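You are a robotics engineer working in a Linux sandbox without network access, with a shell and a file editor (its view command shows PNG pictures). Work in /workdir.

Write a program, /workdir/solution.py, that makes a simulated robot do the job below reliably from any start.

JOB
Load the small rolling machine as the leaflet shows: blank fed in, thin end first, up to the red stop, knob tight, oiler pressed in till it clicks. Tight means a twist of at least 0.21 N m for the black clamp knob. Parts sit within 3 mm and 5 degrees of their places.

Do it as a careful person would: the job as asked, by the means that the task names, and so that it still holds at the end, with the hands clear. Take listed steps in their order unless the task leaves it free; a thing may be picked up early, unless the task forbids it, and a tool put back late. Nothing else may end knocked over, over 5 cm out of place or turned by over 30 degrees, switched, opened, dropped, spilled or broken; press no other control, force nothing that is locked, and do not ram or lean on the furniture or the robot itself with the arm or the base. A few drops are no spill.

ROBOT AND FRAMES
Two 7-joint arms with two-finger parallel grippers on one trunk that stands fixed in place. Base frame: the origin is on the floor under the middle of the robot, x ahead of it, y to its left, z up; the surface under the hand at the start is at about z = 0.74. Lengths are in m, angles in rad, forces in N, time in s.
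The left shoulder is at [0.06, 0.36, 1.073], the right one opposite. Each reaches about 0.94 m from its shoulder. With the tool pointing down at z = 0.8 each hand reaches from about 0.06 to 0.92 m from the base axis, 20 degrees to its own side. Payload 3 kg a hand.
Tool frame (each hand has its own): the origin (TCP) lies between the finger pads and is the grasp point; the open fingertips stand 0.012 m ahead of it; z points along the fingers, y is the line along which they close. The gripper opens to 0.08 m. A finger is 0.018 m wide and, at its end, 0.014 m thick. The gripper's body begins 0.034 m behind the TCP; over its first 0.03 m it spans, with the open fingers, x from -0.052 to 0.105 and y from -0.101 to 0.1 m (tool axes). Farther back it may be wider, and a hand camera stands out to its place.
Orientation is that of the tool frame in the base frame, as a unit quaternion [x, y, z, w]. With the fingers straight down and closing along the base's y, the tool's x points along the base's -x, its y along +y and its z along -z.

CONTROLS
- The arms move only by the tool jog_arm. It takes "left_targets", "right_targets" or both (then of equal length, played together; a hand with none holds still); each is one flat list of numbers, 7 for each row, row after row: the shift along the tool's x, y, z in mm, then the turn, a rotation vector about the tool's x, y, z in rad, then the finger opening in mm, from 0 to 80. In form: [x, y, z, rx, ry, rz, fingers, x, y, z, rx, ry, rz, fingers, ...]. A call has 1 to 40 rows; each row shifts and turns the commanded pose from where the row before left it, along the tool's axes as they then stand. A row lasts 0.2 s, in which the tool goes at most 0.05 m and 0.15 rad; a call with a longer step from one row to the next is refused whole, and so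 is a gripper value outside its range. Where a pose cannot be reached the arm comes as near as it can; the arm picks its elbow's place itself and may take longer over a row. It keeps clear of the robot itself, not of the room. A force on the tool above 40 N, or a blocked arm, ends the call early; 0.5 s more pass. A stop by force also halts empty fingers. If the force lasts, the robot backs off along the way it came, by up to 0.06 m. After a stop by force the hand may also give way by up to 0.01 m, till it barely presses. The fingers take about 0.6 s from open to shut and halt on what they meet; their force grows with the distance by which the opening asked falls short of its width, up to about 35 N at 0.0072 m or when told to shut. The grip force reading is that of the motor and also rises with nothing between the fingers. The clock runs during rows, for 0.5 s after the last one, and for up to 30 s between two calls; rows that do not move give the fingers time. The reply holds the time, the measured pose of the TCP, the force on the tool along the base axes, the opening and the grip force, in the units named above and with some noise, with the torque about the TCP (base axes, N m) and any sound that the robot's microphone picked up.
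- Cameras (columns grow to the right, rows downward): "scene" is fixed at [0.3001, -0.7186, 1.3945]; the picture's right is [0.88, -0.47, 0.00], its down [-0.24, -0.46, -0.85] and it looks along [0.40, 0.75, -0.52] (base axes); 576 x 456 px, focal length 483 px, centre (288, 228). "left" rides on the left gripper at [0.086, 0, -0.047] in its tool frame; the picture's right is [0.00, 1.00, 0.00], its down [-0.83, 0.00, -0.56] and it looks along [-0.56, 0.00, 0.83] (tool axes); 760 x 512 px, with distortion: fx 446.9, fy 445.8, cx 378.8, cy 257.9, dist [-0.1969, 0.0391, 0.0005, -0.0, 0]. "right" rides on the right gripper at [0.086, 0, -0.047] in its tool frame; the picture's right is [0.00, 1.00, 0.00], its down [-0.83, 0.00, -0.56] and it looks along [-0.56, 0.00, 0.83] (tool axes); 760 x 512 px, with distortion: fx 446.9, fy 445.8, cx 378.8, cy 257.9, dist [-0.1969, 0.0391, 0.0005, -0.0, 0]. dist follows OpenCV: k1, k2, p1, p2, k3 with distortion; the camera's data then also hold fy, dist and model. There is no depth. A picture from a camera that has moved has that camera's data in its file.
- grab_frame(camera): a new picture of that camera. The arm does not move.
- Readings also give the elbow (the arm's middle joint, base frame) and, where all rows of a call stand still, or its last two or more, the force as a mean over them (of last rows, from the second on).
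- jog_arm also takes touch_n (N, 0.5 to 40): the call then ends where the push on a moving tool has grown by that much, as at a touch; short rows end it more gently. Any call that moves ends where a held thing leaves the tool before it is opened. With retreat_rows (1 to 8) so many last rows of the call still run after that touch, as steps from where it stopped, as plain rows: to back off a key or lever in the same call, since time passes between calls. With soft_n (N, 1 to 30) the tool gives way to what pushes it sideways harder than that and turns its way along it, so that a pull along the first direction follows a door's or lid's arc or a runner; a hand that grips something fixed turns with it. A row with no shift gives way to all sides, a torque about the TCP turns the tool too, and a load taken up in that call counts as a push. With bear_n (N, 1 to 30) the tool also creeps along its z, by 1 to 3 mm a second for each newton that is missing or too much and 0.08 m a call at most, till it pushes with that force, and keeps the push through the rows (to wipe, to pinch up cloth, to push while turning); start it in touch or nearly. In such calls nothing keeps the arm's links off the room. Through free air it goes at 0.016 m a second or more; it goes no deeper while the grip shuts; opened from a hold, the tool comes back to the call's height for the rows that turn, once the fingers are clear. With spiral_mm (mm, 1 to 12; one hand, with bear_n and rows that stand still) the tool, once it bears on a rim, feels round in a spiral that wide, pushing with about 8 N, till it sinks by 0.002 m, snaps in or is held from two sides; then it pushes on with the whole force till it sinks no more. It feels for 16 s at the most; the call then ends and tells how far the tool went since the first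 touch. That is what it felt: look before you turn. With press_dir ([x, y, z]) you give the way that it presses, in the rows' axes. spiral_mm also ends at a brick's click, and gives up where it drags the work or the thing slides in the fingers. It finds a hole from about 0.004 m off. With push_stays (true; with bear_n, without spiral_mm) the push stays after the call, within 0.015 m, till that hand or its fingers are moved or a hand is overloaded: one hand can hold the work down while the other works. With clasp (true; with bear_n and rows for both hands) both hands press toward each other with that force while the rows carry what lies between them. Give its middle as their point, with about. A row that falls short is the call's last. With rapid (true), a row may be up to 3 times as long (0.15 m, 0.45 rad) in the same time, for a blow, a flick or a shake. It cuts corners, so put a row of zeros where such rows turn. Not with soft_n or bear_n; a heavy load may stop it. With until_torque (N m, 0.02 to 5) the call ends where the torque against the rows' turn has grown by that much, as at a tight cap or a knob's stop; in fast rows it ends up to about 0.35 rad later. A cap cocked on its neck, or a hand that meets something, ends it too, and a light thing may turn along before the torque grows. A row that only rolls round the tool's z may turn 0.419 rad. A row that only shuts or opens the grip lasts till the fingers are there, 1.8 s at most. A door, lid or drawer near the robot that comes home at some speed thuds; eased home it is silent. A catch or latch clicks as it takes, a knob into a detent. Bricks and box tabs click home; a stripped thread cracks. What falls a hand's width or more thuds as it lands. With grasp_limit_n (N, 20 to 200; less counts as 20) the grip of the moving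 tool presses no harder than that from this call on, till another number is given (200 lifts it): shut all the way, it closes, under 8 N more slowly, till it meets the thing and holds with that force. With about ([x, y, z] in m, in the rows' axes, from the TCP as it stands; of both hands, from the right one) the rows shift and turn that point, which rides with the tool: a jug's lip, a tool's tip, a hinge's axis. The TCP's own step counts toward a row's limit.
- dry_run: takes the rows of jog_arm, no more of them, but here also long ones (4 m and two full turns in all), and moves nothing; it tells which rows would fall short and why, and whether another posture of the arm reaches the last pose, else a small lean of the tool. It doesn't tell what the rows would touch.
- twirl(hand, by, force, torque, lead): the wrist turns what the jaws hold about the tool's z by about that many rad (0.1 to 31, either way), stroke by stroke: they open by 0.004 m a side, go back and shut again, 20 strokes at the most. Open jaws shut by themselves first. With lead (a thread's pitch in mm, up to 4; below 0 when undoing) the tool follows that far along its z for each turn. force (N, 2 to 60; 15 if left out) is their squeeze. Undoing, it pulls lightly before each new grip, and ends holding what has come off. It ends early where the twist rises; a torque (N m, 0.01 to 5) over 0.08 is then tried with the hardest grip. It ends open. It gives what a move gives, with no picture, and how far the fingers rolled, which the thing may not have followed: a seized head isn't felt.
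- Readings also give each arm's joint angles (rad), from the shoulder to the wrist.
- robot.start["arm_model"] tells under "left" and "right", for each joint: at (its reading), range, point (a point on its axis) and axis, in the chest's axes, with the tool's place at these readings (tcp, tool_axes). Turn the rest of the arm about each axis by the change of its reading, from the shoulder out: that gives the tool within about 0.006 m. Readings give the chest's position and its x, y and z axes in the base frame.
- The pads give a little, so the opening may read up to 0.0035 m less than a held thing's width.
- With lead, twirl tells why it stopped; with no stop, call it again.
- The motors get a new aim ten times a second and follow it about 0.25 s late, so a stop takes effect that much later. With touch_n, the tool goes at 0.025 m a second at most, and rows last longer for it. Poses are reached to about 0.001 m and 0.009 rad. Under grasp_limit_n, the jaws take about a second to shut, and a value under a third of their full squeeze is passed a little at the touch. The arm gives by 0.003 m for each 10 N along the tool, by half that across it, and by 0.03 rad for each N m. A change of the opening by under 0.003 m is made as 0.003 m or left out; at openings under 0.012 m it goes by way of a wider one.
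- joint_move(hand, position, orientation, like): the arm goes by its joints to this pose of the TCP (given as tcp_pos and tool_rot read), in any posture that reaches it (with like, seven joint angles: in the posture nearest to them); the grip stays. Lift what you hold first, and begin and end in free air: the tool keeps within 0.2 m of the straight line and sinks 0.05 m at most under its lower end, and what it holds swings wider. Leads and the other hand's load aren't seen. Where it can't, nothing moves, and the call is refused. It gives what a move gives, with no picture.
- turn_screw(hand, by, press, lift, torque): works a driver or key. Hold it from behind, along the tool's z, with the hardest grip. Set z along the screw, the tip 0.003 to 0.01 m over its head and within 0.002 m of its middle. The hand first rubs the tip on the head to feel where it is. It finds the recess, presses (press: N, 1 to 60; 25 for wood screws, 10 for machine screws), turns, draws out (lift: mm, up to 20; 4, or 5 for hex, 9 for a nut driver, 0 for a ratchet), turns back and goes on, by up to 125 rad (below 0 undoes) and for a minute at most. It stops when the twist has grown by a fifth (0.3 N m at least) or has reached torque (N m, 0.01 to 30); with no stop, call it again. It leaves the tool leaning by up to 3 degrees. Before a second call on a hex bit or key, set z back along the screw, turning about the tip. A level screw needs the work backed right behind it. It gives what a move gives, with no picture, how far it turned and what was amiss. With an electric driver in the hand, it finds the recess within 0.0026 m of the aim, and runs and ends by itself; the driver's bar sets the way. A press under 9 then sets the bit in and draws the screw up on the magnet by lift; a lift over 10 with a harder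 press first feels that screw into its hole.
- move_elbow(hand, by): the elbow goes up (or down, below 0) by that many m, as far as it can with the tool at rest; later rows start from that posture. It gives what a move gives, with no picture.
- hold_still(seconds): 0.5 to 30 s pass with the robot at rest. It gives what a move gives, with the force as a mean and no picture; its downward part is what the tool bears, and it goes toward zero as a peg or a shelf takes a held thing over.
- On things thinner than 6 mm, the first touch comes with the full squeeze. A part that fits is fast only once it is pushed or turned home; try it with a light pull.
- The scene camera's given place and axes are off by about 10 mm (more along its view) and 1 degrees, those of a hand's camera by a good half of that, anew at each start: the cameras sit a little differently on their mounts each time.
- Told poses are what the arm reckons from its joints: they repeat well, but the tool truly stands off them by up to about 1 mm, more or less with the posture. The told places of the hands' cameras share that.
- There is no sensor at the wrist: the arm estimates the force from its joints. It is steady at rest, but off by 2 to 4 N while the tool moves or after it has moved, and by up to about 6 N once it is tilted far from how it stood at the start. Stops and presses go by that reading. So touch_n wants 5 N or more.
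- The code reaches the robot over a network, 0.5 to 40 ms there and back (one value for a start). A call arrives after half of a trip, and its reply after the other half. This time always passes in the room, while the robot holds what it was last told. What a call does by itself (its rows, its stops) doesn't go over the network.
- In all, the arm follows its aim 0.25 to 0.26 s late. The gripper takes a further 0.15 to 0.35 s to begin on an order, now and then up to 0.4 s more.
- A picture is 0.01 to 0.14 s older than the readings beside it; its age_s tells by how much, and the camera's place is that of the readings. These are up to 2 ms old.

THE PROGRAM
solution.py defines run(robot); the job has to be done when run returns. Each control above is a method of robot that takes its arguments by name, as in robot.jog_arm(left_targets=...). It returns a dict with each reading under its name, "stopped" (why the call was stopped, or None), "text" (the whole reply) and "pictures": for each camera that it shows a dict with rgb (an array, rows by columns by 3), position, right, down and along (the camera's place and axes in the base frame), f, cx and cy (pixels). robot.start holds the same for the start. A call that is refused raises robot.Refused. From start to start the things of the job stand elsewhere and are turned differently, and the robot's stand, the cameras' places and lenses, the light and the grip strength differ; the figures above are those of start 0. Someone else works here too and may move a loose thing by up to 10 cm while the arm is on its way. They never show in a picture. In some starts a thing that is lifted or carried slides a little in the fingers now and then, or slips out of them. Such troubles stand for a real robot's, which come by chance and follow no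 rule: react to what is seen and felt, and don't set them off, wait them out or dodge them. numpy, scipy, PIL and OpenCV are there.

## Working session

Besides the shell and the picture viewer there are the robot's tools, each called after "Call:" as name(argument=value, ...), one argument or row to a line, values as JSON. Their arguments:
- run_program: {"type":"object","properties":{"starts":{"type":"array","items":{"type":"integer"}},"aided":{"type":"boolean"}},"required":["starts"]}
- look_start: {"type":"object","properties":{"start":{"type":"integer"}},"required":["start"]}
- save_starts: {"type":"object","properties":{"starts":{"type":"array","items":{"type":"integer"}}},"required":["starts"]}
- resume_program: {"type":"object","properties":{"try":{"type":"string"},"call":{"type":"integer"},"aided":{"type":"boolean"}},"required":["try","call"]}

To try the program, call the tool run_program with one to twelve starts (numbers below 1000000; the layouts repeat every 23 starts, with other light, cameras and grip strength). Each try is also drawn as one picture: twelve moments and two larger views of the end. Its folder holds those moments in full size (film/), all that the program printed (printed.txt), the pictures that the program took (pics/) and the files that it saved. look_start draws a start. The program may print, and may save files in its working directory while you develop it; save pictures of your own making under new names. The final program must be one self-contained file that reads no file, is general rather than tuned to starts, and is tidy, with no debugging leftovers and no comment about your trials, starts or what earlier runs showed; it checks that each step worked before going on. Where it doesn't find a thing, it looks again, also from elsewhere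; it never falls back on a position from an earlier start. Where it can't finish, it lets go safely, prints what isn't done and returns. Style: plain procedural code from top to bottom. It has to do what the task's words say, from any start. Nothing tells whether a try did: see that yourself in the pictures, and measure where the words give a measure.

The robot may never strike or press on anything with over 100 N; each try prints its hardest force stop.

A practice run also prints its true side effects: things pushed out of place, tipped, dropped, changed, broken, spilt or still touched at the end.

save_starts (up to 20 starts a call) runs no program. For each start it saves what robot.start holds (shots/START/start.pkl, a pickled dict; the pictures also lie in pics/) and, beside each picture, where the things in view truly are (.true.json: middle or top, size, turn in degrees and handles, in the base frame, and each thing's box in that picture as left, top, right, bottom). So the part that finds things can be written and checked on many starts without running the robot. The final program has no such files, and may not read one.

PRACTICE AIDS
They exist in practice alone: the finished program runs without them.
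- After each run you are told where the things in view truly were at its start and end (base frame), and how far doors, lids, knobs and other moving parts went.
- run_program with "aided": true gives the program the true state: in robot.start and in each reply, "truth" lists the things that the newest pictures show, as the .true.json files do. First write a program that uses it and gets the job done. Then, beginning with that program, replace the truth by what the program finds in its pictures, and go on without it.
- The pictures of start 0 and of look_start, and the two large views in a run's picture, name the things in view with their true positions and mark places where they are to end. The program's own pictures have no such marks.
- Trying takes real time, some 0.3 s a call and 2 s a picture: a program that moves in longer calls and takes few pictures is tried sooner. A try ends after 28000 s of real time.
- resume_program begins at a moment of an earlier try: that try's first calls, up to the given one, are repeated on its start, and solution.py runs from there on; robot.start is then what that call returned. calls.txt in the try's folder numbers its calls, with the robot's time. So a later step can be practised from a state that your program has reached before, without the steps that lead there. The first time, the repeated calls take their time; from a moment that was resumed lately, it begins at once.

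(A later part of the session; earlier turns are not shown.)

```bash
cd /workdir && cat src/10_geom.py src/20_models.py
```

```text
import cv2
import numpy as np
from scipy import ndimage
from scipy.spatial import ConvexHull
from scipy.spatial.transform import Rotation

# ---------------------------------------------------------------- poses (4 x 4, lengths in mm)

EX, EY, EZ = np.eye(3)


def unit(v):
    return np.asarray(v, float) / np.linalg.norm(v)


def frame(place=(0, 0, 0), axes=np.eye(3)):
    pose = np.eye(4)
    pose[:3, :3], pose[:3, 3] = axes, place
    return pose


def shift(x, y, z):
    return frame((x, y, z))


def rot(vector):
    return cv2.Rodrigues(np.asarray(vector, float).copy())[0]


def rotvec(axes):
    return Rotation.from_matrix(axes[:3, :3]).as_rotvec()


def turn(axis, degrees):
    return frame(axes=rot(unit(axis) * np.radians(degrees)))


def inv(pose):
    return frame(-pose[:3, :3].T @ pose[:3, 3], pose[:3, :3].T)


def carry(pose, points):
    return np.asarray(points, float) @ pose[:3, :3].T + pose[:3, 3]


def nudged(pose, step):
    """The pose after a shift and a turn (six numbers) in its own axes."""
    return pose @ frame(step[:3], rot(step[3:]))


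def raised(pose, by):
    return shift(0, 0, by) @ pose


def angle_between(a, b):
    return np.degrees(np.arccos(np.clip(unit(a) @ unit(b), -1, 1)))


def upright(pose, own_axis, direction):
    """The pose turned about its origin, by the least angle, till its own axis has that direction."""
    now = pose[:3, :3] @ own_axis
    axis = np.cross(now, direction)
    if np.linalg.norm(axis) < 1e-9:
        return pose.copy()
    return frame(pose[:3, 3], turn(axis, angle_between(now, direction))[:3, :3] @ pose[:3, :3])


# ---------------------------------------------------------------- shapes made of convex solids

def solid(corners, fitted=True):
    """A convex solid. The edges of a fitted one are looked for in the pictures."""
    corners = np.asarray(corners, float)
    hull = ConvexHull(corners)
    edges = []
    for i, triangle in enumerate(hull.simplices):
        for k, j in enumerate(hull.neighbors[i]):
            a, b = hull.equations[i, :3], hull.equations[j, :3]
            if fitted and j > i and a @ b < 0.99999:
                edges.append((*corners[np.delete(triangle, k)], a, b))
    first = np.unique(hull.equations.round(4) + 0.0, axis=0, return_index=True)[1]
    return {"corners": corners, "planes": hull.equations[first], "edges": edges,
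            "triangles": corners[hull.simplices], "middle": corners.mean(0), "clear": False,
            "radius": np.linalg.norm(corners - corners.mean(0), axis=1).max() + 2}


def block(x0, x1, y0, y1, z0, z1, fitted=True):
    return solid([(x, y, z) for x in (x0, x1) for y in (y0, y1) for z in (z0, z1)], fitted)


def prism(outline, y0, y1, fitted=True):
    """An outline in x and z, drawn out along y."""
    return solid([(x, y, z) for x, z in outline for y in (y0, y1)], fitted)


def ring(centre, axis, radius, count=24):
    u = unit(np.cross(axis, EX if abs(axis[0]) < 0.9 else EY))
    angles = np.arange(count) * 2 * np.pi / count
    return centre + radius * (np.outer(np.cos(angles), u) + np.outer(np.sin(angles), np.cross(axis, u)))


def lathe(origin, axis, profile, fitted=True, count=24):
    """A turned solid; the profile lists (distance along the axis, radius)."""
    return solid(np.vstack([ring(np.add(origin, axis * s), axis, r, count) for s, r in profile]), fitted)


def vee(x, half, notch, apex, y0, y1, z0, z1, fitted=True):
    """The two halves of a block with a V notch along y."""
    return [prism([(x, z0), (x + s * half, z0), (x + s * half, z1), (x + s * notch, z1), (x, apex)], y0, y1, fitted)
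            for s in (-1, 1)]


def mark(points, normal):
    """A closed line on a face: the rim of a pocket, a hole or a screw head."""
    points = np.asarray(points, float)
    return [(a, b, normal, normal) for a, b in zip(points, np.roll(points, -1, 0))]


def pocket(x, y, z, dx, dy):
    return mark([(x + a * dx / 2, y + b * dy / 2, z) for a, b in ((-1, -1), (1, -1), (1, 1), (-1, 1))], EZ)


def hole(centre, axis, radius):
    return mark(ring(np.array(centre, float), axis, radius, 16), axis)


def depth_in(model, points):
    """How deep each point lies in the model's solids; below 0 outside them."""
    over = points @ model["planes"][:, :3].T + model["planes"][:, 3]
    return -np.maximum.reduceat(over, model["firsts"], axis=1).min(1)


def make_model(solids, marks=(), spacing=2.0):
    """Gathers solids into one rigid thing, with points spread along its edges and over its faces."""
    model = {"solids": solids, "planes": np.vstack([s["planes"] for s in solids]),
             "firsts": np.cumsum([0] + [len(s["planes"]) for s in solids[:-1]]),
             "corners": np.vstack([s["corners"] for s in solids]), "slack": 0.4}
    low, high = model["corners"].min(0), model["corners"].max(0)
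    model["middle"], model["radius"] = (low + high) / 2, np.linalg.norm(high - low) / 2
    rows = [np.zeros((0, 13))]
    for source, edges in enumerate([s["edges"] for s in solids] + list(marks)):
        for a, b, n1, n2 in edges:
            count = max(1, round(np.linalg.norm(b - a) / spacing))
            at = a + np.outer((np.arange(count) + 0.5) / count, b - a)
            rows.append(np.hstack([at, np.tile([*unit(b - a), *n1, *n2, source], (count, 1))]))
    rows = np.vstack(rows)
    at, n1, n2 = rows[:, :3], rows[:, 6:9], rows[:, 9:12]
    cosine = (n1 * n2).sum(1, keepdims=True)
    bend = np.maximum(np.sqrt(np.maximum(1 - cosine ** 2, 0)), 1e-6)
    keep = depth_in(model, at) < 0.2
    for a, b in ((n1, n2), (n2, n1)):
        beyond = at + 0.4 * (b - a * cosine) / bend
        flush = (depth_in(model, beyond - 0.05 * a) > 0) & (depth_in(model, beyond + 0.05 * a) < 0)
        keep &= ~flush | (bend[:, 0] < 0.01)
    rows = rows[keep]
    model.update(at=rows[:, :3], way=rows[:, 3:6], n1=rows[:, 6:9], n2=rows[:, 9:12], source=rows[:, 12],
                 sharp=((cosine[:, 0] < 0.85) | (bend[:, 0] < 0.01))[keep])
    return model


def skin(solids, spacing):
    """Points spread over the faces of some solids."""
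    points = []
    for a, b, c in np.vstack([s["triangles"] for s in solids]):
        n = int(np.ceil(max(np.linalg.norm(b - a), np.linalg.norm(c - a), np.linalg.norm(c - b)) / spacing * 1.5))
        u, v = np.nonzero(np.add.outer(np.arange(n + 1), np.arange(n + 1)) <= n)
        points.append(a + np.outer(u / n, b - a) + np.outer(v / n, c - a))
    points = np.vstack(points)
    return points[np.unique(np.round(points / spacing), axis=0, return_index=True)[1]]


def hidden_by(model, pose, points, eye):
    """Which points the model hides from the eye."""
    back = inv(pose)
    points, eye = carry(back, points), carry(back, eye)
    rays = points - eye
    length = np.linalg.norm(rays, axis=1)
    hidden = np.zeros(len(points), bool)
    for part in model["solids"]:
        to_middle = part["middle"] - eye
        along = rays @ to_middle / length
        near = np.nonzero((to_middle @ to_middle - along ** 2 < part["radius"] ** 2) & ~hidden
                          & (along - part["radius"] < length))[0]
        if len(near) and not part["clear"]:
            rate = rays[near] @ part["planes"][:, :3].T
            rate[np.abs(rate) < 1e-9] = 1e-9
            meet = -(part["planes"][:, :3] @ eye + part["planes"][:, 3] + model["slack"]) / rate
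            enter = np.where(rate < 0, meet, 0).max(1)
            hidden[near] = np.maximum(enter, 0) < np.where(rate > 0, meet, 1).min(1).clip(max=1)
    return hidden


# ---------------------------------------------------------------- the things of the job
# The machine's frame lies on the bench top; its y is the way in which the blank is fed.

AXIS_Z, FLOOR_Z = 68.0, 16.0          # heights of the feed axis and of all pockets' floors
RAIL_Z, PLATE_Z = 22.0, 28.0
REST_YS = (-101.7, -197.8)
STUD = np.array([22.4, -258.0, 92.0])
SOCKET = np.array([0.0, -6.2, 109.0])
STOP_Y, GUARD_Y, HOLDER_Y = 89.0, 44.7, -19.3

MACHINE = make_model([
    block(-35, 48, -301, -22, 0, FLOOR_Z, False),
    block(-33.5, 47.3, -300, -23, FLOOR_Z, RAIL_Z),
    block(-98, 98, -22, 210, 0, FLOOR_Z, False),
    block(-96.2, 96.2, -23.3, 116.3, FLOOR_Z, PLATE_Z),
    block(-90, 90, 118, 208, FLOOR_Z, 118, False),
    block(-93, 93, 116, 210, 118, 123),
    block(-26, 26, HOLDER_Y, 6.7, PLATE_Z, 100.2),
    lathe(SOCKET, EZ, [(-9, 8), (0, 8)]),
    lathe(STUD, EZ, [(-76, 4), (0, 4)]),
    *[lathe((x, 0, AXIS_Z), EY, profile, False, 12) for x in (-42, 42)
      for profile in ([(25, 37), (65, 37)], [(65, 10), (110, 10)], [(109, 19), (118, 19)], [(17, 16), (25, 16)])],
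    block(-122, -78, -370, -70, 0, 4),
    *vee(-100, 17, 13, 16, -143, -127, 4, 29, False), *vee(-100, 17, 13, 16, -313, -297, 4, 29, False),
    block(-181, -129, 17, 129, 0, 4),
    lathe((-155, 38.6, 0), EZ, [(4, 11), (15.5, 11)]),
    *vee(-155, 22, 18, 8, 100, 123, 4, 26, False),
], [
    *[pocket(0, y, RAIL_Z, 40.6, 24.6) for y in REST_YS], pocket(10.9, STUD[1], RAIL_Z, 50.6, 36.6),
    pocket(0, STOP_Y, PLATE_Z, 20.6, 20.6), *[pocket(x, GUARD_Y, PLATE_Z, 5.8, 57.4) for x in (-86.5, 86.5)],
    hole((0, HOLDER_Y, AXIS_Z), -EY, 14), hole((0, 6, AXIS_Z), EY, 14), hole(SOCKET, EZ, 4),
    *[hole((x, y, PLATE_Z + 0.4), EZ, 4.5) for x in (-84, 84) for y in (-9.5, 103)],
], 3.0)

# Each part's z is its axis or its upright; standing parts have their origin under the foot.
def turned(*profiles):
    return [lathe((0, 0, 0), EZ, profile) for profile in profiles]


def star(z, radius):
    angles = np.radians(np.add.outer(np.arange(6) * 60, (-13, -5, 5, 13))).ravel()
    radii = radius * np.tile((0.94, 1, 1, 0.94), 6)
    return np.c_[radii * np.cos(angles), radii * np.sin(angles), np.full(24, z)]


MODELS = {
    "rest": make_model(vee(0, 20, 13, 44, -12, 12, 0, 57)),
    "stop": make_model([block(-10, 10, -10, 10, 0, 89)] + turned([(89, 10.5), (91.5, 13), (110, 13), (112, 11)])),
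    "bush": make_model(turned([(-11, 17), (0, 17)], [(0, 13), (25, 13), (27, 11.5)])),
    "blank": make_model(turned([(-150, 7), (127, 7), (130, 4.5)], [(130, 4.5), (150, 4.5)])),
    "pusher": make_model([block(-25, 25, -18, 18, 0, 68), lathe((-11, 0, 54), EY, [(18, 7), (31, 7), (35, 5.5)])],
                         [hole((11.5, 0, 68), EZ, 4.6)]),
    "knob": make_model(turned([(0, 8.7), (9.5, 8.7)]) + [solid(np.vstack([star(9.5, 16.4), star(20.5, 16.4), star(22, 14.5)]))]),
    "oiler": make_model(turned([(0, 3), (1, 3.8), (9, 3.8)], [(9, 7.5), (14, 7.5)], [(14, 9), (16, 12), (18.5, 12)],
                               [(18.5, 11), (41, 11)], [(41, 12), (43.3, 12), (45.5, 5)])),
    "guard": make_model([block(-89, 89, -28, -24, 102.8, 104), block(-89, 89, 24, 28, 102.8, 104)]
                        + turned([(102.5, 6.5), (110, 6.5)], [(110, 6.5), (113, 12), (125, 12), (126, 11)])
                        + [{**pane, "clear": True} for pane in (block(-89, -84, -28, 28, 0, 102), block(84, 89, -28, 28, 0, 102),
                                                                block(-89, 89, -28, 28, 98, 102, False))]),
}

# Each part's colour, with the solids that have it, and into how many like sectors it falls about its z.
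PAINT = {"rest": ("green", [0, 1]), "stop": ("red", [0, 1]), "bush": ("gold", [0, 1]), "blank": ("grey", [0, 1]),
         "pusher": ("blue", [0]), "knob": ("black", [1]), "oiler": ("gold", [0, 1, 2, 3, 4]), "guard": ("gold", [0, 1, 3])}
SECTORS = {"rest": 2, "stop": 4, "bush": 36, "blank": 36, "pusher": 1, "knob": 6, "oiler": 36, "guard": 2}

# The ways in which each part can lie, as turns from its upright; the first is how it is laid out.
STANCES = {"rest": [(EX, 0), (EX, 90), (EY, 90), (EX, 180)], "stop": [(EX, 0), (EX, 88), (EX, 180)],
           "bush": [(EX, 99), (EX, 0), (EX, 180)], "blank": [(EX, 90)],
           "pusher": [(EX, 0), (EX, 90), (EY, 90), (EY, -90), (EX, 180), (EX, -65)],
           "knob": [(EX, 0), (EX, 180), (EX, 50)], "oiler": [(EX, 90), (EX, 180)], "guard": [(EX, 0), (EX, 90)]}
STEADY = {"rest": STANCES["rest"][:3], "stop": STANCES["stop"][:2], "pusher": STANCES["pusher"][:4], "bush": STANCES["bush"][:2],
          "knob": STANCES["knob"][:1] + STANCES["knob"][2:], "oiler": STANCES["oiler"][:1]}

# Where each part belongs, in the machine's frame and in the leaflet's order.
PLACES = {"front rest": shift(0, REST_YS[0], FLOOR_Z), "rear rest": shift(0, REST_YS[1], FLOOR_Z),
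          "stop": shift(0, STOP_Y, FLOOR_Z), "bush": shift(0, HOLDER_Y, AXIS_Z) @ turn(EX, -90),
          "blank": shift(0, STOP_Y - 160, AXIS_Z) @ turn(EX, -90), "pusher": shift(10.9, STUD[1], FLOOR_Z),
          "knob": shift(*STUD[:2], FLOOR_Z + 68), "oiler": shift(*(SOCKET - 9 * EZ)), "guard": shift(0, GUARD_Y, FLOOR_Z)}

LEAFLET = make_model([prism([(0, 0), (0, 3), (189, 265), (193, 265), (193, 0)], -210, 210)], spacing=5.0)

# The hand in the tool's frame, and one finger with its pad on the plane y = 0.
HAND = make_model([
    solid([(x * a, y * b, z) for a in (-1, 1) for b in (-1, 1)
           for x, y, z in ((17, 95, -34), (20, 101, -42), (21, 102, -100), (32, 32, -98), (16, 100, -126))], False),
    block(-52, -20, -17, 17, -83, -45, False),
    prism([(74, -56), (94, -44), (107, -66), (88, -80)], -14, 14, False),
    prism([(86, -58), (90, -70), (28, -100), (24, -88)], -6, 6, False),
    lathe((0, 0, 0), EZ, [(-150, 78), (-106, 78)], False, 12),
])
FINGER = make_model([
    block(-9, 9, 0, 14, -6, 12, False),
    solid([(x * a, y, z) for a in (-1, 1)
           for x, y, z in ((9, 0, -6), (9, 14, 0), (10.5, 8, -22), (10.5, 26, -20), (10.5, 8, -34), (10.5, 26.5, -34))], False),
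])
FINGER["slack"] = -1.5


# The sharp edges of each finger's black pad, on the side that the camera sees.
PAD_EDGES = [((8.75, 9.8, -4), (8.75, 9.8, 7)), ((-6, 8.7, -6.4), (6, 8.7, -6.4)),
             ((8.75, 3, 9.05), (8.75, 8, 9.05)), ((-8.75, 3, -6.3), (-8.75, 8, -6.3))]
PADS = [make_model([block(-1, 1, 4, 5, 0, 1, False)],
                   [[(*np.multiply(edge, (side, 1, 1)), *[unit((side, 0, -1))] * 2) for edge in PAD_EDGES]], 1.0)
        for side in (1, -1)]
```

```bash
cd /workdir && cat src/30_see.py src/40_room.py
```

```text
# ---------------------------------------------------------------- pictures

MOUNT = {"left": np.eye(4), "right": np.eye(4)}       # how each camera truly sits, against how it is told


def make_view(hand, picture, tool, opening):
    """A hand camera's picture with its place, the fingers that hide a part of it, and its colour slopes."""
    u, _, vt = np.linalg.svd(np.array([picture["right"], picture["down"], picture["along"]], float).T)
    rgb = cv2.GaussianBlur(picture["rgb"].astype(np.float32), (0, 0), 0.7)
    level = np.log(rgb + 25)
    gx, gy = (cv2.Sobel(level, cv2.CV_32F, *d, scale=1 / 8) for d in ((1, 0), (0, 1)))
    return {"hand": hand, "told": frame(np.array(picture["position"]) * 1000, u @ vt), "off": np.eye(4),
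            "focal": np.array([picture["f"], picture.get("fy", picture["f"])]),
            "centre": np.array([picture["cx"], picture["cy"]]), "dist": np.array(picture["dist"], float),
            "tool": tool, "fingers": [(FINGER, tool @ turn(EZ, a) @ shift(0, opening / 2, 0)) for a in (0, 180)],
            "rgb": rgb, "slopes": np.dstack([(gx * gx).mean(2), (gx * gy).mean(2), (gy * gy).mean(2)])}


def camera(view):
    return view["told"] @ MOUNT[view["hand"]] @ view["off"]


def project(view, points):
    """The pixels of these points, and which of them lie in the picture."""
    local = carry(inv(camera(view)), points)
    depth = np.maximum(local[..., 2], 1.0)
    x, y = (local[..., 0] / depth).clip(-1.5, 1.5), (local[..., 1] / depth).clip(-1.5, 1.5)
    k1, k2, p1, p2, k3 = view["dist"]
    r2 = x * x + y * y
    bulge = 1 + r2 * (k1 + r2 * (k2 + r2 * k3))
    pixels = np.stack([x * bulge + 2 * p1 * x * y + p2 * (r2 + 2 * x * x),
                       y * bulge + 2 * p2 * x * y + p1 * (r2 + 2 * y * y)], -1) * view["focal"] + view["centre"]
    inside = (local[..., 2] > 20) & (pixels > 4).all(-1) & (pixels < np.array(view["rgb"].shape[1::-1]) - 5).all(-1)
    return pixels, inside


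def sample(image, pixels):
    flat = pixels.reshape(-1, 2).astype(np.float32)
    padded = np.resize(flat, (len(flat) // 1024 + 1, 1024, 2)) if len(flat) else np.zeros((1, 1, 2), np.float32)
    values = cv2.remap(image, padded, None, cv2.INTER_LINEAR, borderMode=cv2.BORDER_REPLICATE)
    return values.reshape(-1, *image.shape[2:])[:len(flat)].reshape(pixels.shape[:-1] + image.shape[2:])


def seen_edges(model, pose, view, others):
    """The model's edge points that this view shows: their numbers, places, pixels and normals in the picture."""
    eye = camera(view)[:3, 3]
    to_eye = carry(inv(pose), eye) - model["at"]
    front1, front2 = (to_eye * model["n1"]).sum(1) > 0, (to_eye * model["n2"]).sum(1) > 0
    index = np.nonzero((front1 != front2) | (model["sharp"] & front1))[0]
    points = carry(pose, model["at"][index])
    pixels, keep = project(view, points)
    for other, other_pose in [(model, pose)] + view["fingers"] + others:
        keep[keep] = ~hidden_by(other, other_pose, points[keep], eye)
    index, points, pixels = index[keep], points[keep], pixels[keep]
    way = project(view, points + model["way"][index] @ pose[:3, :3].T)[0] - pixels
    normals = way[:, ::-1] * (1, -1) / (np.linalg.norm(way, axis=1, keepdims=True) + 1e-9)
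    return index, points, pixels, normals


def edge_strength(view, pixels, normals):
    xx, xy, yy = np.moveaxis(sample(view["slopes"], pixels), -1, 0)
    nx, ny = normals[..., 0], normals[..., 1]
    across = np.maximum(xx * nx * nx + 2 * xy * nx * ny + yy * ny * ny, 0)
    return np.sqrt(across) - np.sqrt(np.maximum(xx + yy - across, 0))


def best_slide(view, pixels, normals, slide):
    """The shift of a whole outline, up to slide pixels, that lays most of it on edges."""
    pixels, normals = pixels[::len(pixels) // 400 + 1], normals[::len(pixels) // 400 + 1]
    steps = np.arange(-slide, slide + 1.0)
    strength = edge_strength(view, pixels[:, None] + steps[:, None] * normals[:, None], normals[:, None])
    strength = ndimage.gaussian_filter1d(strength.clip(0, 0.08), 1.0, axis=1)
    shifts = np.stack(np.meshgrid(steps, steps), -1).reshape(-1, 2)
    shifts = shifts[np.linalg.norm(shifts, axis=1) <= slide]
    gain = strength[np.arange(len(pixels)), np.round(shifts @ normals.T).astype(int) + slide].sum(1)
    return shifts[(gain * (1 - 0.1 * np.linalg.norm(shifts, axis=1) / slide)).argmax()]


def match_edges(model, pose, view, others, reach, slide=0):
    """Looks across each edge point, up to reach pixels, for the edge in the picture.

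    Gives the points, the pixels by which a shift of each would move it, its offset and a weight."""
    index, points, pixels, normals = seen_edges(model, pose, view, others)
    slid = best_slide(view, pixels, normals, slide) if slide and len(index) else np.zeros(2)
    steps = np.arange(-reach - 1.0, reach + 2)
    strength = edge_strength(view, (pixels + slid)[:, None] + steps[:, None] * normals[:, None], normals[:, None])
    before, here, after = strength[:, :-2], strength[:, 1:-1], strength[:, 2:]
    merit = np.where((here > before) & (here >= after), np.sqrt(here.clip(0, 0.15)), 0)
    best = (merit * np.exp(-(steps[1:-1] / reach) ** 2)).argmax(1)
    pick = np.arange(len(best)), best
    bend = np.minimum(before[pick] - 2 * here[pick] + after[pick], -1e-9)
    offset = normals @ slid + steps[1:-1][best] + (0.5 * (before[pick] - after[pick]) / bend).clip(-0.5, 0.5)
    weight = np.where(merit[pick] > 0, ((here[pick] - 0.008) / 0.03).clip(0, 1), 0)
    slope = np.stack([((project(view, points + e)[0] - pixels) * normals).sum(1) for e in np.eye(3)], 1)
    return {"index": index, "points": points, "slope": slope, "offset": offset, "weight": weight}


def twist_rows(found, pose):
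    """How the offsets change as the points shift along and turn about the axes of that pose."""
    axes = pose[:3, :3]
    return np.hstack([found["slope"] @ axes, np.cross(found["points"] - pose[:3, 3], found["slope"]) @ axes])


def robust_step(rows, offset, weight, stiffness, drift, scale):
    """The step that removes the offsets, held back by a spring to where the fit began; strays count little."""
    step = np.zeros(rows.shape[1])
    for ease in (8, 3, 1.5, 1, 1):
        w = weight / (1 + ((offset - rows @ step) / (scale * ease)) ** 2) ** 2
        step = np.linalg.solve((rows.T * w) @ rows + np.diag(stiffness), rows.T @ (w * offset) - stiffness * drift)
    return step


def find_mount(hand, views):
    """Sets a camera's mount roughly, by where its pictures show the pads of the open fingers."""
    views = [v for v in views if v["hand"] == hand]
    MOUNT[hand] = np.eye(4)
    steady = cv2.GaussianBlur(np.median([v["slopes"] for v in views], axis=0), (0, 0), 2.5)
    view = {**views[0], "fingers": [], "slopes": steady}
    fingers = [(pad, pose) for pad, (_, pose) in zip(PADS, views[0]["fingers"])]
    points = np.vstack([carry(pose, pad["at"][::2]) for pad, pose in fingers])
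    ways = np.vstack([pad["way"][::2] @ pose[:3, :3].T for pad, pose in fingers])
    shifts = np.mgrid[-21:21.1:1.4, -21:21.1:1.4, -32:32.1:2].reshape(3, -1).T
    points = points - (shifts @ view["told"][:3, :3].T)[:, None]
    pixels, inside = project(view, points)
    along = project(view, points + ways)[0] - pixels
    normals = along[..., ::-1] * (1, -1) / np.linalg.norm(along, axis=-1, keepdims=True)
    gain = (edge_strength(view, pixels, normals).clip(0, 0.1) * inside).sum(1)
    MOUNT[hand] = shift(*shifts[gain.argmax()])


def calibrate(machine, views, others):
    """Fits the machine's pose, both cameras' mounts and each view's small error of pose together."""
    hands = list(MOUNT)
    spread = np.r_[50, 50, 3, 1e-4, 1e-4, 0.1, np.tile([10, 10, 15, 0.012, 0.012, 0.012], 2),
                   np.tile([0.6, 0.6, 0.6, 8e-4, 8e-4, 8e-4], len(views))]
    for reach, slide in ((3, 20), (3, 12), (3, 6), (3, 3), (3, 0), (2, 0), (2, 0)):
        rows, offset, weight = [], [], []
        for i, view in enumerate(views):
            bare = {**view, "fingers": [], "off": np.eye(4)}
            found = [match_edges(MACHINE, machine, view, others, reach, slide)]
            found += [match_edges(pad, pose, bare, [], reach, slide // 3) for pad, (_, pose) in zip(PADS, view["fingers"])]
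            for edges in found:
                row = np.zeros((len(edges["offset"]), len(spread)))
                mount = 6 + 6 * hands.index(view["hand"])
                row[:, mount:mount + 6] = -twist_rows(edges, camera(view))
                if edges is found[0]:
                    row[:, :6], row[:, 18 + 6 * i:24 + 6 * i] = twist_rows(edges, machine), row[:, mount:mount + 6]
                rows.append(row), offset.append(edges["offset"]), weight.append(edges["weight"])
        drift = np.concatenate([np.zeros(6)] + [np.r_[p[:3, 3], rotvec(p)]
                                                for p in [MOUNT[h] for h in hands] + [v["off"] for v in views]])
        step = robust_step(np.vstack(rows), np.concatenate(offset), 0.2 * np.concatenate(weight),
                           spread ** -2.0, drift, 0.5 + max(reach, slide / 2) / 3).reshape(-1, 6)
        machine = nudged(machine, step[0])
        for hand, change in zip(hands, step[1:3]):
            MOUNT[hand] = nudged(MOUNT[hand], change)
        for view, change in zip(views, step[3:]):
            view["off"] = nudged(view["off"], change)
    return machine


def refine(model, pose, views, others, spread, passes, axes=np.eye(3), pivot=None):
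    """Fits a thing's pose to the pictures; spread tells how far it may be off along and about these axes."""
    origin = frame(carry(pose, model["middle"]) if pivot is None else pivot, axes)
    drift = np.zeros(6)
    for reach, slide in passes:
        found = [match_edges(model, pose, v, others, reach, slide) for v in views]
        step = robust_step(np.vstack([twist_rows(f, origin) for f in found]),
                           np.concatenate([f["offset"] for f in found]),
                           0.3 * np.concatenate([f["weight"] for f in found]),
                           np.asarray(spread, float) ** -2, drift, 0.5 + reach / 3)
        moved = nudged(origin, step)
        pose, origin, drift = moved @ inv(origin) @ pose, frame(moved[:3, 3], axes), drift + step
    return pose


def edge_support(model, pose, views, others):
    """The share of the model's visible edges that the pictures bear out, and how many points were in view."""
    found = [match_edges(model, pose, v, others, 2) for v in views]
    good = np.concatenate([f["weight"] * np.exp(-(f["offset"] / 1.2) ** 2) for f in found])
    return good.sum() / max(len(good), 1), len(good)


# ---------------------------------------------------------------- colours

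BENCH_TINT = {}                       # the bench's colour in each camera, against which all others are judged
CELL = 4.0
PLAN_X, PLAN_Y = np.arange(440, 1090, CELL), np.arange(-780, 660, CELL)
PLAN = np.stack(np.meshgrid(PLAN_X, PLAN_Y, indexing="ij"), -1)


def outline_mask(view, things, grow):
    """The pixels that these things cover."""
    mask = np.zeros(view["rgb"].shape[:2], np.uint8)
    for model, pose in things:
        for part in model["solids"]:
            corners = carry(pose, part["corners"])
            if len(corners) <= 12:
                share = np.linspace(0, 1, 7)[:, None, None, None]
                corners = (corners * share + corners[:, None] * (1 - share)).reshape(-1, 3)
            corners = corners[carry(inv(camera(view)), corners)[:, 2] > 10]
            if len(corners) > 2:
                cv2.fillConvexPoly(mask, cv2.convexHull(project(view, corners)[0].round().astype(np.int32)), 1)
    return cv2.dilate(mask, np.ones((2 * grow + 1,) * 2, np.uint8)) > 0


def colours(view):
    """For each colour of the job, where the picture shows it."""
    if "colours" not in view:
        level = np.log(view["rgb"] + 6)
        tint = np.dstack([level[..., 0] - level[..., 1], level[..., 0] - level[..., 2]])
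        free = ~outline_mask(view, view["fingers"], 12)
        if view["hand"] not in BENCH_TINT:
            lit = tint[free & (level[..., 1] > np.percentile(level[..., 1], 30)) & (tint[..., 0] > -0.1)]
            BENCH_TINT[view["hand"]] = np.median(lit[lit[:, 1] > np.percentile(lit[:, 1], 80)], axis=0)
        rg, rb = np.moveaxis(tint - BENCH_TINT[view["hand"]], -1, 0)
        bench = (np.abs(rg) < 0.07) & (np.abs(rb) < 0.15)
        light = level[..., 1] - np.median(level[..., 1][bench] if bench.mean() > 0.02 else level[..., 1])
        red = rg > 0.62
        green = (rg < -0.35) & (rb - rg > -0.12)
        blue = (rb < -0.8) & (rb - rg < -0.33)
        plain = (rb < -0.17) & ~green & ~blue
        view["free"] = free
        view["colours"] = {"red": red, "green": green, "blue": blue, "bench": bench,
                           "gold": ((rb > 0.25) | (rg > 0.14)) & ~red,
                           "black": plain & (light < -0.55), "grey": plain & (light > -0.7)}
    return view["colours"]


def colour_votes(view, colour, points, blind=None):
    """For each point whether the picture shows that colour there, and whether it can tell."""
    shown = colours(view)[colour]
    pixels, counts = project(view, points)
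    column, row = np.moveaxis(np.where(counts[..., None], pixels, 0).round().astype(int), -1, 0)
    counts &= view["free"][row, column] if blind is None else (view["free"] & ~blind)[row, column]
    return shown[row, column] & counts, counts


def plan_view(views, colour, heights, blinds=None):
    """Over the bench, the share of the pictures that show that colour at these heights."""
    points = np.dstack([PLAN, np.broadcast_to(heights, PLAN.shape[:2])])
    votes = [colour_votes(v, colour, points, b) for v, b in zip(views, blinds or [None] * len(views))]
    return (np.sum([v[0] for v in votes], 0) / (np.sum([v[1] for v in votes], 0) + 0.3)).astype(np.float32)


def best_overlay(patches, yaws, z):
    """Where a pattern of rectangles, each on its plan view and with its weight, fits best: the score and the pose."""
    size = int(max(np.abs(box).max() for _, box, _ in patches) * 1.2 / CELL) + 2
    x, y = np.meshgrid(*[np.arange(-size, size + 1) * CELL] * 2, indexing="ij")
    best = -np.inf, None
    for yaw in yaws:
        c, s = np.cos(np.radians(yaw)), np.sin(np.radians(yaw))
        u, v = c * x + s * y, c * y - s * x
        score = 0
        for plan, (x0, x1, y0, y1), weight in patches:
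            kernel = ((u >= x0) & (u <= x1) & (v >= y0) & (v <= y1)).astype(np.float32)
            score = score + cv2.filter2D(plan, -1, kernel * weight / kernel.sum(), borderType=cv2.BORDER_CONSTANT)
        if score.max() > best[0]:
            best = score.max(), shift(*PLAN[np.unravel_index(score.argmax(), score.shape)], z) @ turn(EZ, yaw)
    return best


def spot_machine(views, bench_z):
    """The machine by its pattern: a bright rail with dark pockets, the dark lid and the black rack beside it."""
    grey, black = (plan_view(views, c, bench_z + RAIL_Z) for c in ("grey", "black"))
    low_bench, low_black = (plan_view(views, c, bench_z + 2) for c in ("bench", "black"))
    lid = plan_view(views, "black", bench_z + 123)
    return best_overlay([(grey, (-30, 44, -180, -120), 0.2), (grey, (-92, -60, -20, 10), 0.1),
                         *[(black, (-18, 18, y - 10, y + 10), 0.1) for y in (*REST_YS, STUD[1])],
                         (lid, (-88, 88, 120, 205), 0.15), (low_black, (-120, -80, -365, -75), 0.1),
                         (low_black, (-178, -132, 20, 125), 0.1), (low_bench, (-30, 44, -335, -315), 0.05)],
                        range(-12, 13, 3), bench_z)



# ---------------------------------------------------------------- what is known of the room

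SCENE = {"bench": 740.0, "top": None, "machine": None, "leaflet": None}
PARTS = {}                            # the pose of each loose part, by its name
HELD = {}                             # for a hand that holds a part: its name and its pose in the tool's frame
MAP_CORNER, MAP_SIZE = np.array([400.0, -800.0]), (800, 1500)
GAPS = np.array([1, 2, 3, 5, 8, 12, 20])
TRAVEL_Z = 140.0                      # what travels stays this high, above any loose part


def kind(name):
    return name.split()[-1]


def model_of(name):
    return MODELS[kind(name)]


def surroundings(*left_out):
    """The things that may hide something or stand in the way, each as its model and its pose."""
    fixed = [(m, SCENE[key]) for m, key in ((MACHINE, "machine"), (LEAFLET, "leaflet")) if SCENE[key] is not None]
    return fixed + [(model_of(name), pose) for name, pose in PARTS.items() if name not in left_out]


def height_map(things):
    """For each mm of the bench, how high these things stand on it."""
    heights = np.zeros(MAP_SIZE, np.float32)
    for model, pose in things:
        for part in model["solids"]:
            corners = carry(pose, part["corners"]) - (*MAP_CORNER, SCENE["bench"])
            low = np.floor(corners[:, :2].min(0)).astype(int).clip(0, MAP_SIZE)
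            high = (np.ceil(corners[:, :2].max(0)).astype(int) + 1).clip(0, MAP_SIZE)
            x, y = np.ogrid[low[0]:high[0], low[1]:high[1]]
            top = np.full(high - low, np.inf)
            for a, b, c, d in ConvexHull(corners).equations:
                if c > 1e-3:
                    top = np.minimum(top, (0.3 * np.hypot(a, b) - d - a * x - b * y) / c)
            for a, b, d in ConvexHull(corners[:, :2]).equations:
                top[a * x + b * y + d > 0.3] = 0
            patch = heights[low[0]:high[0], low[1]:high[1]]
            patch[:] = np.maximum(patch, top)
    return heights


def widened(heights, gap):
    return cv2.dilate(heights, cv2.getStructuringElement(cv2.MORPH_ELLIPSE, (2 * gap + 1,) * 2))


def obstacle_map(things):
    """The height map, widened by each of the gaps."""
    layers = [height_map(things)]
    for step in np.diff(np.r_[0, GAPS]):
        layers.append(widened(layers[-1], int(step)))
    return np.dstack(layers[1:])


def height_at(heights, points):
    cell = np.round(points[..., :2] - MAP_CORNER).astype(int).clip(0, np.array(MAP_SIZE) - 1)
    return heights[cell[..., 0], cell[..., 1]] + SCENE["bench"]


def carry_all(poses, points):
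    return points @ poses[:, :3, :3].transpose(0, 2, 1) + poses[:, None, :3, 3]


def gap_of(obstacles, points, headroom):
    """For each set of points, the widest of the gaps that they keep; headroom is the share of it kept from above."""
    spare = (points[..., 2:] - height_at(obstacles, points)).min(-2)
    return np.where(spare >= np.maximum(GAPS * headroom, 0.8), GAPS, 0).max(-1)


# ---------------------------------------------------------------- what the arms can reach

SHOULDER = {}
ROLL_MIDDLE, ROLL_SWING = {"left": 45.0, "right": -45.0}, 164.0
UPPER_ARM, FOREARM, WRIST_OFFSET, WRIST_BACK = 326.6, 392.8, 88.0, 207.0
DOWN = np.diag([-1.0, 1.0, -1.0, 1.0])
HAND_SKIN, FINGER_SKIN = skin(HAND["solids"], 9.0), skin(FINGER["solids"], 4.0)
HAND_SKIN = HAND_SKIN[depth_in(HAND, HAND_SKIN) < 1]
WRIST_SKIN = np.vstack([ring(-EZ * 66 * np.cos(a), EZ, 66 * np.sin(a), n) for a, n in ((0, 1), (0.5, 8), (1, 14), (1.5, 18))])


def posture(hand, tools):
    """For each tool pose: the reach to spare, the wrist's roll and its bend to spare, and its two joints."""
    z = tools[:, :3, 2]
    back = tools[:, :3, 3] - WRIST_BACK * z
    along = ((back - SHOULDER[hand]) * z).sum(1)
    across = back - SHOULDER[hand] - along[:, None] * z
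    radius = np.linalg.norm(across, axis=1)
    out = across / radius[:, None]
    stretch = np.hypot(along, radius - WRIST_OFFSET)
    roll = np.degrees(np.arctan2((out * tools[:, :3, 1]).sum(1), -(out * tools[:, :3, 0]).sum(1)))
    corner = np.arccos(((FOREARM ** 2 + stretch ** 2 - UPPER_ARM ** 2) / (2 * FOREARM * stretch)).clip(-1, 1))
    return {"reach": np.minimum(UPPER_ARM + FOREARM - stretch, stretch - 220),
            "roll": (roll - ROLL_MIDDLE[hand] + 180) % 360 - 180,
            "bend": np.degrees(np.arctan2(radius - WRIST_OFFSET, along) - corner) + 21,
            "joints": np.stack([back, back - WRIST_OFFSET * out], 1)}


def strain(hand, tools):
    """A cost for each tool pose that grows toward the arm's limits and is endless beyond them."""
    arm = posture(hand, tools)
    spare = np.array([arm["reach"] - 4, ROLL_SWING - 14 - np.abs(arm["roll"]), arm["bend"] - 4])
    cost = (3 * np.exp(-spare.clip(0) / np.array([[14], [14], [8]]))).sum(0)
    return np.where((spare > 0).all(0), cost, np.inf)


def finger_points(opening):
    one = FINGER_SKIN + EY * opening / 2
    return np.vstack([one, one * (1, -1, 1)])


def body_points(hand, tools):
    wrist = posture(hand, tools)["joints"][:, :, None] + WRIST_SKIN
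    return np.concatenate([carry_all(tools, HAND_SKIN), wrist.reshape(len(tools), -1, 3)], 1)


def lean_and_yaw(tool):
    """A tool's turn, split into a turn about the vertical and then a lean."""
    level = upright(tool, EZ, -EZ)[:3, :3]
    return rotvec(tool[:3, :3] @ level.T), np.arctan2(-level[0, 1], level[1, 1])


def sweep(hand, start, end):
    """Poses along the straight way between two; the hand turns the way round that its wrist allows."""
    (lean0, yaw0), (lean1, yaw1) = lean_and_yaw(start), lean_and_yaw(end)
    ways = []
    for swing in (yaw1 - yaw0 + np.pi) % (2 * np.pi) - np.pi + np.array([0, -2 * np.pi, 2 * np.pi]):
        count = int(max(np.linalg.norm(end[:3, 3] - start[:3, 3]) / 42, np.hypot(swing, np.linalg.norm(lean1 - lean0)) / 0.13)) + 1
        ways.append(np.array([frame(start[:3, 3] * (1 - s) + end[:3, 3] * s,
                                    rot(lean0 * (1 - s) + lean1 * s) @ rot(EZ * (yaw0 + swing * s)) @ DOWN[:3, :3])
                              for s in np.linspace(0, 1, count + 1)]))
        if np.abs(np.diff(posture(hand, ways[-1])["roll"])).max() < 180:
            return ways[-1]
    return ways[0]


def line(start, end, stride=42.0, swing=0.13):
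    """Poses in even steps from one pose to another, without the first."""
    way, spin = end[:3, 3] - start[:3, 3], rotvec(end[:3, :3] @ start[:3, :3].T)
    count = int(max(np.linalg.norm(way) / stride, np.linalg.norm(spin) / swing)) + 1
    return [frame(start[:3, 3] + way * s, rot(spin * s) @ start[:3, :3]) for s in np.arange(1, count + 1) / count]
```

```bash
cd /workdir && cat src/50_move.py src/60_find.py
```

```text
# ---------------------------------------------------------------- moving and looking

LINK = {}                             # the robot and its newest readings
JAWS = {"left": 80.0, "right": 80.0}  # the opening last asked of each hand
OTHER = {"left": "right", "right": "left"}


class Trouble(Exception):
    """A step did not go as it should."""


def order(control, **arguments):
    try:
        LINK["reply"] = getattr(LINK["robot"], control)(**arguments)
    except LINK["robot"].Refused as refusal:
        raise Trouble(f"{control} was refused: {refusal}")
    return LINK["reply"]


def reading(hand, name):
    return np.array(LINK["reply"][f"{hand}_{name}"], float)


def tool_pose(hand):
    return frame(reading(hand, "tcp_pos") * 1000, Rotation.from_quat(reading(hand, "tool_rot")).as_matrix())


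def width(hand):
    return float(reading(hand, "grip_width")) * 1000


def follow(hand, poses, still=0, **options):
    """Leads the tool through the poses, and tells why it was stopped, if it was."""
    steps = [inv(a) @ b for a, b in zip([tool_pose(hand)] + list(poses), poses)] + [np.eye(4)] * still
    rows = np.array([[*step[:3, 3], *rotvec(step), JAWS[hand]] for step in steps])
    for first in range(0, len(rows), 40):
        if order("jog_arm", **{f"{hand}_targets": rows[first:first + 40].ravel().tolist()}, **options)["stopped"]:
            break
    return LINK["reply"]["stopped"]


def set_jaws(hand, opening):
    JAWS[hand] = float(np.clip(opening, 0, 80))
    follow(hand, [], still=2)


def miss(a, b):
    """How far two poses lie apart, in mm and in degrees."""
    return np.linalg.norm(a[:3, 3] - b[:3, 3]), np.degrees(np.linalg.norm(rotvec(inv(a) @ b)))


def move(hand, poses, still=0):
    """A move through free air, which has to arrive."""
    stopped = follow(hand, poses, still)
    distance, angle = miss(tool_pose(hand), poses[-1])
    if stopped or distance > 12 or angle > 5:
        raise Trouble(f"the {hand} hand did not arrive ({stopped or 'out of reach'})")


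def load_points(hand):
    """Points on the fingers and on what they hold, in the tool's frame."""
    points = finger_points(max(width(hand), JAWS[hand]))
    if hand in HELD:
        name, in_hand = HELD[hand]
        points = np.vstack([points, carry(in_hand, skin(model_of(name)["solids"], 8.0))])
    return points


def route(hand, start, end):
    """The way from one pose to another: straight up, across above everything, and straight down."""
    across = sweep(hand, start, end)
    points = np.concatenate([body_points(hand, across), carry_all(across, load_points(hand))], 1)
    floor = height_at(obstacle_map(surroundings())[..., -1], points) + 15
    lift = (np.maximum(floor, SCENE["bench"] + TRAVEL_Z) - points[..., 2]).max(1)
    across[:, 2, 3] = np.maximum(across[:, 2, 3], (across[:, 2, 3] + lift).max())
    across = sweep(hand, across[0], across[-1])
    return line(start, across[0]) + list(across[1:]) + line(across[-1], end)


def parking(hand):
    return shift(SHOULDER[hand][0] + 330, SHOULDER[hand][1] * 1.3, SCENE["bench"] + 330) @ DOWN


def park(hand):
    if miss(tool_pose(hand), parking(hand))[0] > 30:
        move(hand, route(hand, tool_pose(hand), parking(hand)))


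def travel(hand, target):
    park(OTHER[hand])
    move(hand, route(hand, tool_pose(hand), target), still=1)


def snap(hand):
    picture = LINK["robot"].grab_frame(camera=hand)["pictures"][hand]
    return make_view(hand, picture, tool_pose(hand), width(hand))


CAMERA_IN_TOOL = shift(86, 0, -47) @ turn(EY, -34.2) @ turn(EZ, 90)


def viewpoints(target, azimuths, elevations, distance):
    """Tool poses whose camera looks at the target along each of these azimuths, down by each of these elevations."""
    return np.array([frame(target) @ turn(EZ, a) @ turn(EY, 90 + e) @ turn(EZ, 90) @ shift(0, 0, -distance)
                     @ inv(CAMERA_IN_TOOL) for a, e in zip(azimuths, elevations)])


def look_at(hand, target, azimuth, elevation, distance):
    """A picture of the target, from as near to the wished side as the arm gets."""
    sideways, up = (g.ravel() for g in np.meshgrid(np.arange(-90, 91, 10), np.arange(-30, 21, 5)))
    tools = viewpoints(target, azimuth + sideways, elevation + up, distance)
    cost = strain(hand, tools) + (sideways / 25) ** 2 + (up / 10) ** 2
    points = np.concatenate([body_points(hand, tools), carry_all(tools, load_points(hand))], 1)
    floor = np.maximum(height_at(obstacle_map(surroundings())[..., -1], points) + 15, SCENE["bench"] + TRAVEL_Z)
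    cost[(points[..., 2] < floor).any(1)] = np.inf
    if np.isinf(cost.min()):
        return []
    travel(hand, tools[cost.argmin()])
    return [snap(hand)]


# For each hand: the point of the machine's frame to look at, the azimuth, the elevation and the distance.
SURVEY = {"right": [((-60, -330, 0), -60, 62, 400), ((-80, -320, 0), 0, 66, 400), ((-40, -220, 0), 75, 55, 390),
                    ((-10, -140, 20), 35, 78, 330), ((0, -100, 40), 5, 42, 300)],
          "left": [((-60, 180, 0), 55, 62, 400), ((-90, 170, 0), 0, 66, 400), ((-60, 110, 0), -75, 58, 400),
                   ((-20, -30, 20), -35, 78, 330), ((0, -60, 40), -5, 42, 300)]}


def survey():
    views = []
    for hand, looks in SURVEY.items():
        for point, *side in looks:
            views += look_at(hand, carry(SCENE["machine"], point), *side)
    return views


def connect(robot):
    """Takes in the robot's stand; gives the pictures of the start."""
    LINK.update(robot=robot, reply=robot.start)
    chest = frame(np.array(robot.start["chest position"]) * 1000, np.array(robot.start["chest axes"], float).T)
    for hand in JAWS:
        SHOULDER[hand] = carry(chest, np.array(robot.start["arm_model"][hand]["point"][1]) * 1000)
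    return [make_view(hand, robot.start["pictures"][hand], tool_pose(hand), width(hand)) for hand in JAWS]


def sound():
    return LINK["reply"].get("sound")

# ---------------------------------------------------------------- finding the parts

VOXEL = 3.0
ROUGH = [(3, 8), (3, 4), (3, 0), (2, 0)]
PAINTED = {k: skin([MODELS[k]["solids"][i] for i in solids], 7.0) for k, (_, solids) in PAINT.items()}
BODY_MIDDLE = {"pusher": (0, 0, 34), "oiler": (0, 0, 29.5)}
SKINS = {k: skin(model["solids"], 5.0) for k, model in MODELS.items()}


def stance(part_kind, axis, degrees):
    """The part as it lies on a level top, with its middle over the origin."""
    pose = turn(axis, degrees)
    middle = carry(pose, MODELS[part_kind]["middle"])
    return shift(-middle[0], -middle[1], -carry(pose, MODELS[part_kind]["corners"])[:, 2].min()) @ pose


def middle_of(name, pose=None):
    return carry(PARTS[name] if pose is None else pose, model_of(name)["middle"])


def blind_spots(view, colour):
    """The pixels in which the machine or the leaflet may pass for a part of that colour."""
    if "fixed" not in view:
        view["fixed"] = outline_mask(view, surroundings(*PARTS), 2)
    return view["fixed"] & (colour in ("black", "grey"))


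def colour_share(views, colour, points, blinds):
    votes = [colour_votes(view, colour, points, blind) for view, blind in zip(views, blinds)]
    return np.sum([v[0] for v in votes], 0) / (np.sum([v[1] for v in votes], 0) + 0.3)


def colour_match(part_kind, pose, views):
    """How much of the part's outline its colour fills, less what spills over it: 0 to 1."""
    colour, painted = PAINT[part_kind]
    solids = [MODELS[part_kind]["solids"][i] for i in painted]
    filled, total = 0, 1
    for view in views:
        outlines = [project(view, carry(pose, part["corners"]))[0].round().astype(np.int32) for part in solids]
        low = (np.vstack(outlines).min(0) - 14).clip(0)
        crop = np.s_[low[1]:max(np.vstack(outlines)[:, 1].max() + 14, 0), low[0]:max(np.vstack(outlines)[:, 0].max() + 14, 0)]
        shown, free = colours(view)[colour][crop], view["free"][crop]
        if shown.size:
            inside = np.zeros(shown.shape, np.uint8)
            for outline in outlines:
                cv2.fillConvexPoly(inside, cv2.convexHull(outline - low.astype(np.int32)), 1)
            around = (widened(inside, 12) > widened(inside, 2)) & ~blind_spots(view, colour)[crop]
            filled += (shown & free & (inside > 0)).sum()
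            total += (free & (inside > 0)).sum() + (shown & free & around).sum()
    return filled / total


def judge(part_kind, pose, views, others):
    """A fit with its merit (0 to 1) and its weight of evidence, by the part's edges and its colour."""
    support, count = edge_support(MODELS[part_kind], pose, views, others)
    match = colour_match(part_kind, pose, views)
    usual = abs(angle_between(pose[:3, 2], EZ) - STANCES[part_kind][0][1]) < 20
    return {"pose": pose, "merit": support * min(1.0, match / 0.5) * min(1.0, count / 40),
            "evidence": (support - 0.2) * count * match * (1.0 if usual else 0.85)}


def fit_lying(part_kind, pose, views, others, leaning=False):
    """Fits a part that lies still. Unless it may lean, its height and tilt are kept."""
    tilt = (6.0 if leaning else 0.05) / MODELS[part_kind]["radius"]
    spread = [6, 6, 4 if leaning else 0.15, tilt, tilt, 0.2]
    return judge(part_kind, refine(MODELS[part_kind], pose, views, others, spread, ROUGH), views, others)


def best_fit(part_kind, guesses, views, others):
    """The best of the fits from these guesses; a leaning one counts only where it is clearly better."""
    views = [v for v in views if project(v, carry(guesses[0], MODELS[part_kind]["corners"]))[1].any()]
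    if not views:
        return {"pose": guesses[0], "merit": 0.0, "evidence": 0.0}
    level = max((fit_lying(part_kind, guess, views, others) for guess in guesses), key=lambda fit: fit["evidence"])
    leaning = fit_lying(part_kind, level["pose"], views, others, True)
    return leaning if leaning["merit"] > level["merit"] + (0.06 if len(views) > 1 else 0.15) else level


def look_alikes(part_kind, pose):
    """The pose, and those that are easily taken for it: turned about the vertical, or end for end."""
    centre = frame(carry(pose, BODY_MIDDLE.get(part_kind, MODELS[part_kind]["middle"])))
    angles = (0, 30, 60) if part_kind == "stop" else (0, 20, 40) if part_kind == "knob" else (0, 180)
    return [centre @ turn(EZ, angle) @ inv(centre) @ pose for angle in angles]


def guesses_at(part_kind, spot, views, blinds, ground):
    """The poses near this spot that lay most of the part within its colour, for each way it can lie."""
    half = int((MODELS[part_kind]["radius"] + 24) / VOXEL)
    corner = np.array([*(spot - half * VOXEL), SCENE["bench"]])
    size = np.array([2 * half + 1, 2 * half + 1, int((2 * MODELS[part_kind]["radius"] + 30) / VOXEL)]).clip(max=(99, 99, 54))
    share = colour_share(views, PAINT[part_kind][0], np.moveaxis(np.indices(size), 0, -1) * VOXEL + corner, blinds)
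    share = ndimage.gaussian_filter(share, 0.7)
    span = 45 if part_kind == "stop" else 18
    offsets = np.mgrid[-span:span + 1:3, -span:span + 1:3, :1].reshape(3, -1).T + (*spot, SCENE["bench"])
    guesses = []
    for number, lie in enumerate(STANCES[part_kind]):
        period = 360 // SECTORS[part_kind] if lie[1] % 180 == 0 else 360
        tries = []
        for yaw in range(0, period, 4 if part_kind == "guard" else 10):
            pose = turn(EZ, yaw) @ stance(part_kind, *lie)
            lowest = carry(pose, SKINS[part_kind])
            lowest = lowest[lowest[:, 2] < 12][::3] + offsets[:, None]
            places = offsets + np.outer((height_at(ground, lowest) - lowest[..., 2]).max(1).clip(0), EZ)
            cells = np.round((carry(pose, PAINTED[part_kind][::2]) + places[:, None] - corner) / VOXEL).astype(int).clip(0, size - 1)
            gain = share[cells[..., 0], cells[..., 1], cells[..., 2]].mean(1)
            tries.append((gain.max(), shift(*places[gain.argmax()]) @ pose))
        gains = np.array([t[0] for t in tries])
        peaks = [t for t, top in zip(tries, ndimage.maximum_filter1d(gains, 5, mode="wrap")) if t[0] >= top]
        guesses += sorted(peaks, key=lambda t: -t[0])[:2] + ([] if number or part_kind == "guard" else tries[::2])
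    best = max(gain for gain, _ in guesses)
    return [pose for gain, pose in guesses if gain > max(0.75 * best, 0.15)]


def blank_guesses(views):
    """The blank shows as a long bright strip with nothing bright beside it, at whatever height it lies."""
    found = []
    for z in (7, 26, RAIL_Z + 7, AXIS_Z):
        grey = plan_view(views, "grey", SCENE["bench"] + z)
        strip = [(grey, (-150, 150, -4, 4), 1.0), (grey, (-150, 150, 12, 20), -0.6), (grey, (-150, 150, -20, -12), -0.6)]
        pose = best_overlay(strip, range(0, 180, 4), SCENE["bench"] + z)[1]
        yaw = np.degrees(np.arctan2(pose[1, 0], pose[0, 0]))
        found.append(best_overlay(strip, yaw + np.arange(-3, 4), SCENE["bench"] + z))
    return [pose @ turn(EZ, flip) @ turn(EZ, 90) @ turn(EX, 90) @ shift(0, 0, along)
            for _, pose in sorted(found, key=lambda f: -f[0])[:3] for flip in (0, 180) for along in (-10, 0, 10)]


def search(part_kind, views, others, near=None):
    """Where the pictures show a part of this kind: a list of fits, the best first."""
    colour = PAINT[part_kind][0]
    if part_kind == "blank":
        groups = [blank_guesses(views)]
    else:
        blinds = [blind_spots(view, colour) for view in views]
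        ground = cv2.erode(height_map(surroundings(*PARTS)), np.ones((7, 7)))
        heights = (118, 28) if part_kind == "guard" else (14, 38) if part_kind in ("rest", "pusher", "stop") else (15,)
        floor = height_at(ground, PLAN).clip(max=SCENE["bench"] + (0 if part_kind == "guard" else PLATE_Z))
        plan = ndimage.gaussian_filter(np.max([plan_view(views, colour, floor + z, blinds) for z in heights], 0), 2.0)
        if near is not None:
            plan[np.linalg.norm(PLAN - near[:2], axis=-1) > 160] = 0
        peaks = np.nonzero((plan >= ndimage.maximum_filter(plan, 11)) & (plan > max(0.2, 0.45 * plan.max())))
        spots = PLAN[peaks][np.argsort(-plan[peaks])][:6]
        groups = [guesses_at(part_kind, spot, views, blinds, ground) for spot in spots]
    found = [best_fit(part_kind, guesses, views, others) for guesses in groups if guesses]
    found = [best_fit(part_kind, look_alikes(part_kind, fit["pose"]), views, others) for fit in found if fit["merit"] > 0.1]
    for model, pose in others:
        found = [f for f in found if (depth_in(model, carry(inv(pose) @ f["pose"], PAINTED[part_kind])) > -2).mean() < 0.3]
    return sorted(found, key=lambda fit: -fit["evidence"])


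def find_leaflet(views):
    """The leaflet by the edge where the bench's colour gives way to paper, then by its outline."""
    others = [(MACHINE, SCENE["machine"])]
    blinds = [outline_mask(view, others, 2) for view in views]
    bench = plan_view(views, "bench", SCENE["bench"], blinds)
    paper = plan_view(views, "grey", SCENE["bench"], blinds)
    paper[(PLAN[..., 0] < SCENE["machine"][0, 3] + 40)] = 0
    _, pose = best_overlay([(bench, (-24, -4, -210, 210), 1.0), (bench, (4, 60, -210, 210), -1.0), (paper, (4, 60, -210, 210), 0.5),
                            (bench, (0, 40, 215, 245), 0.3), (bench, (0, 40, -245, -215), 0.3)], range(-30, 31, 3), SCENE["bench"])
    return refine(LEAFLET, pose, views, others, [10, 20, 0.1, 1e-3, 1e-3, 0.05], [(3, 20), (3, 10), (3, 4), (2, 0)])
```

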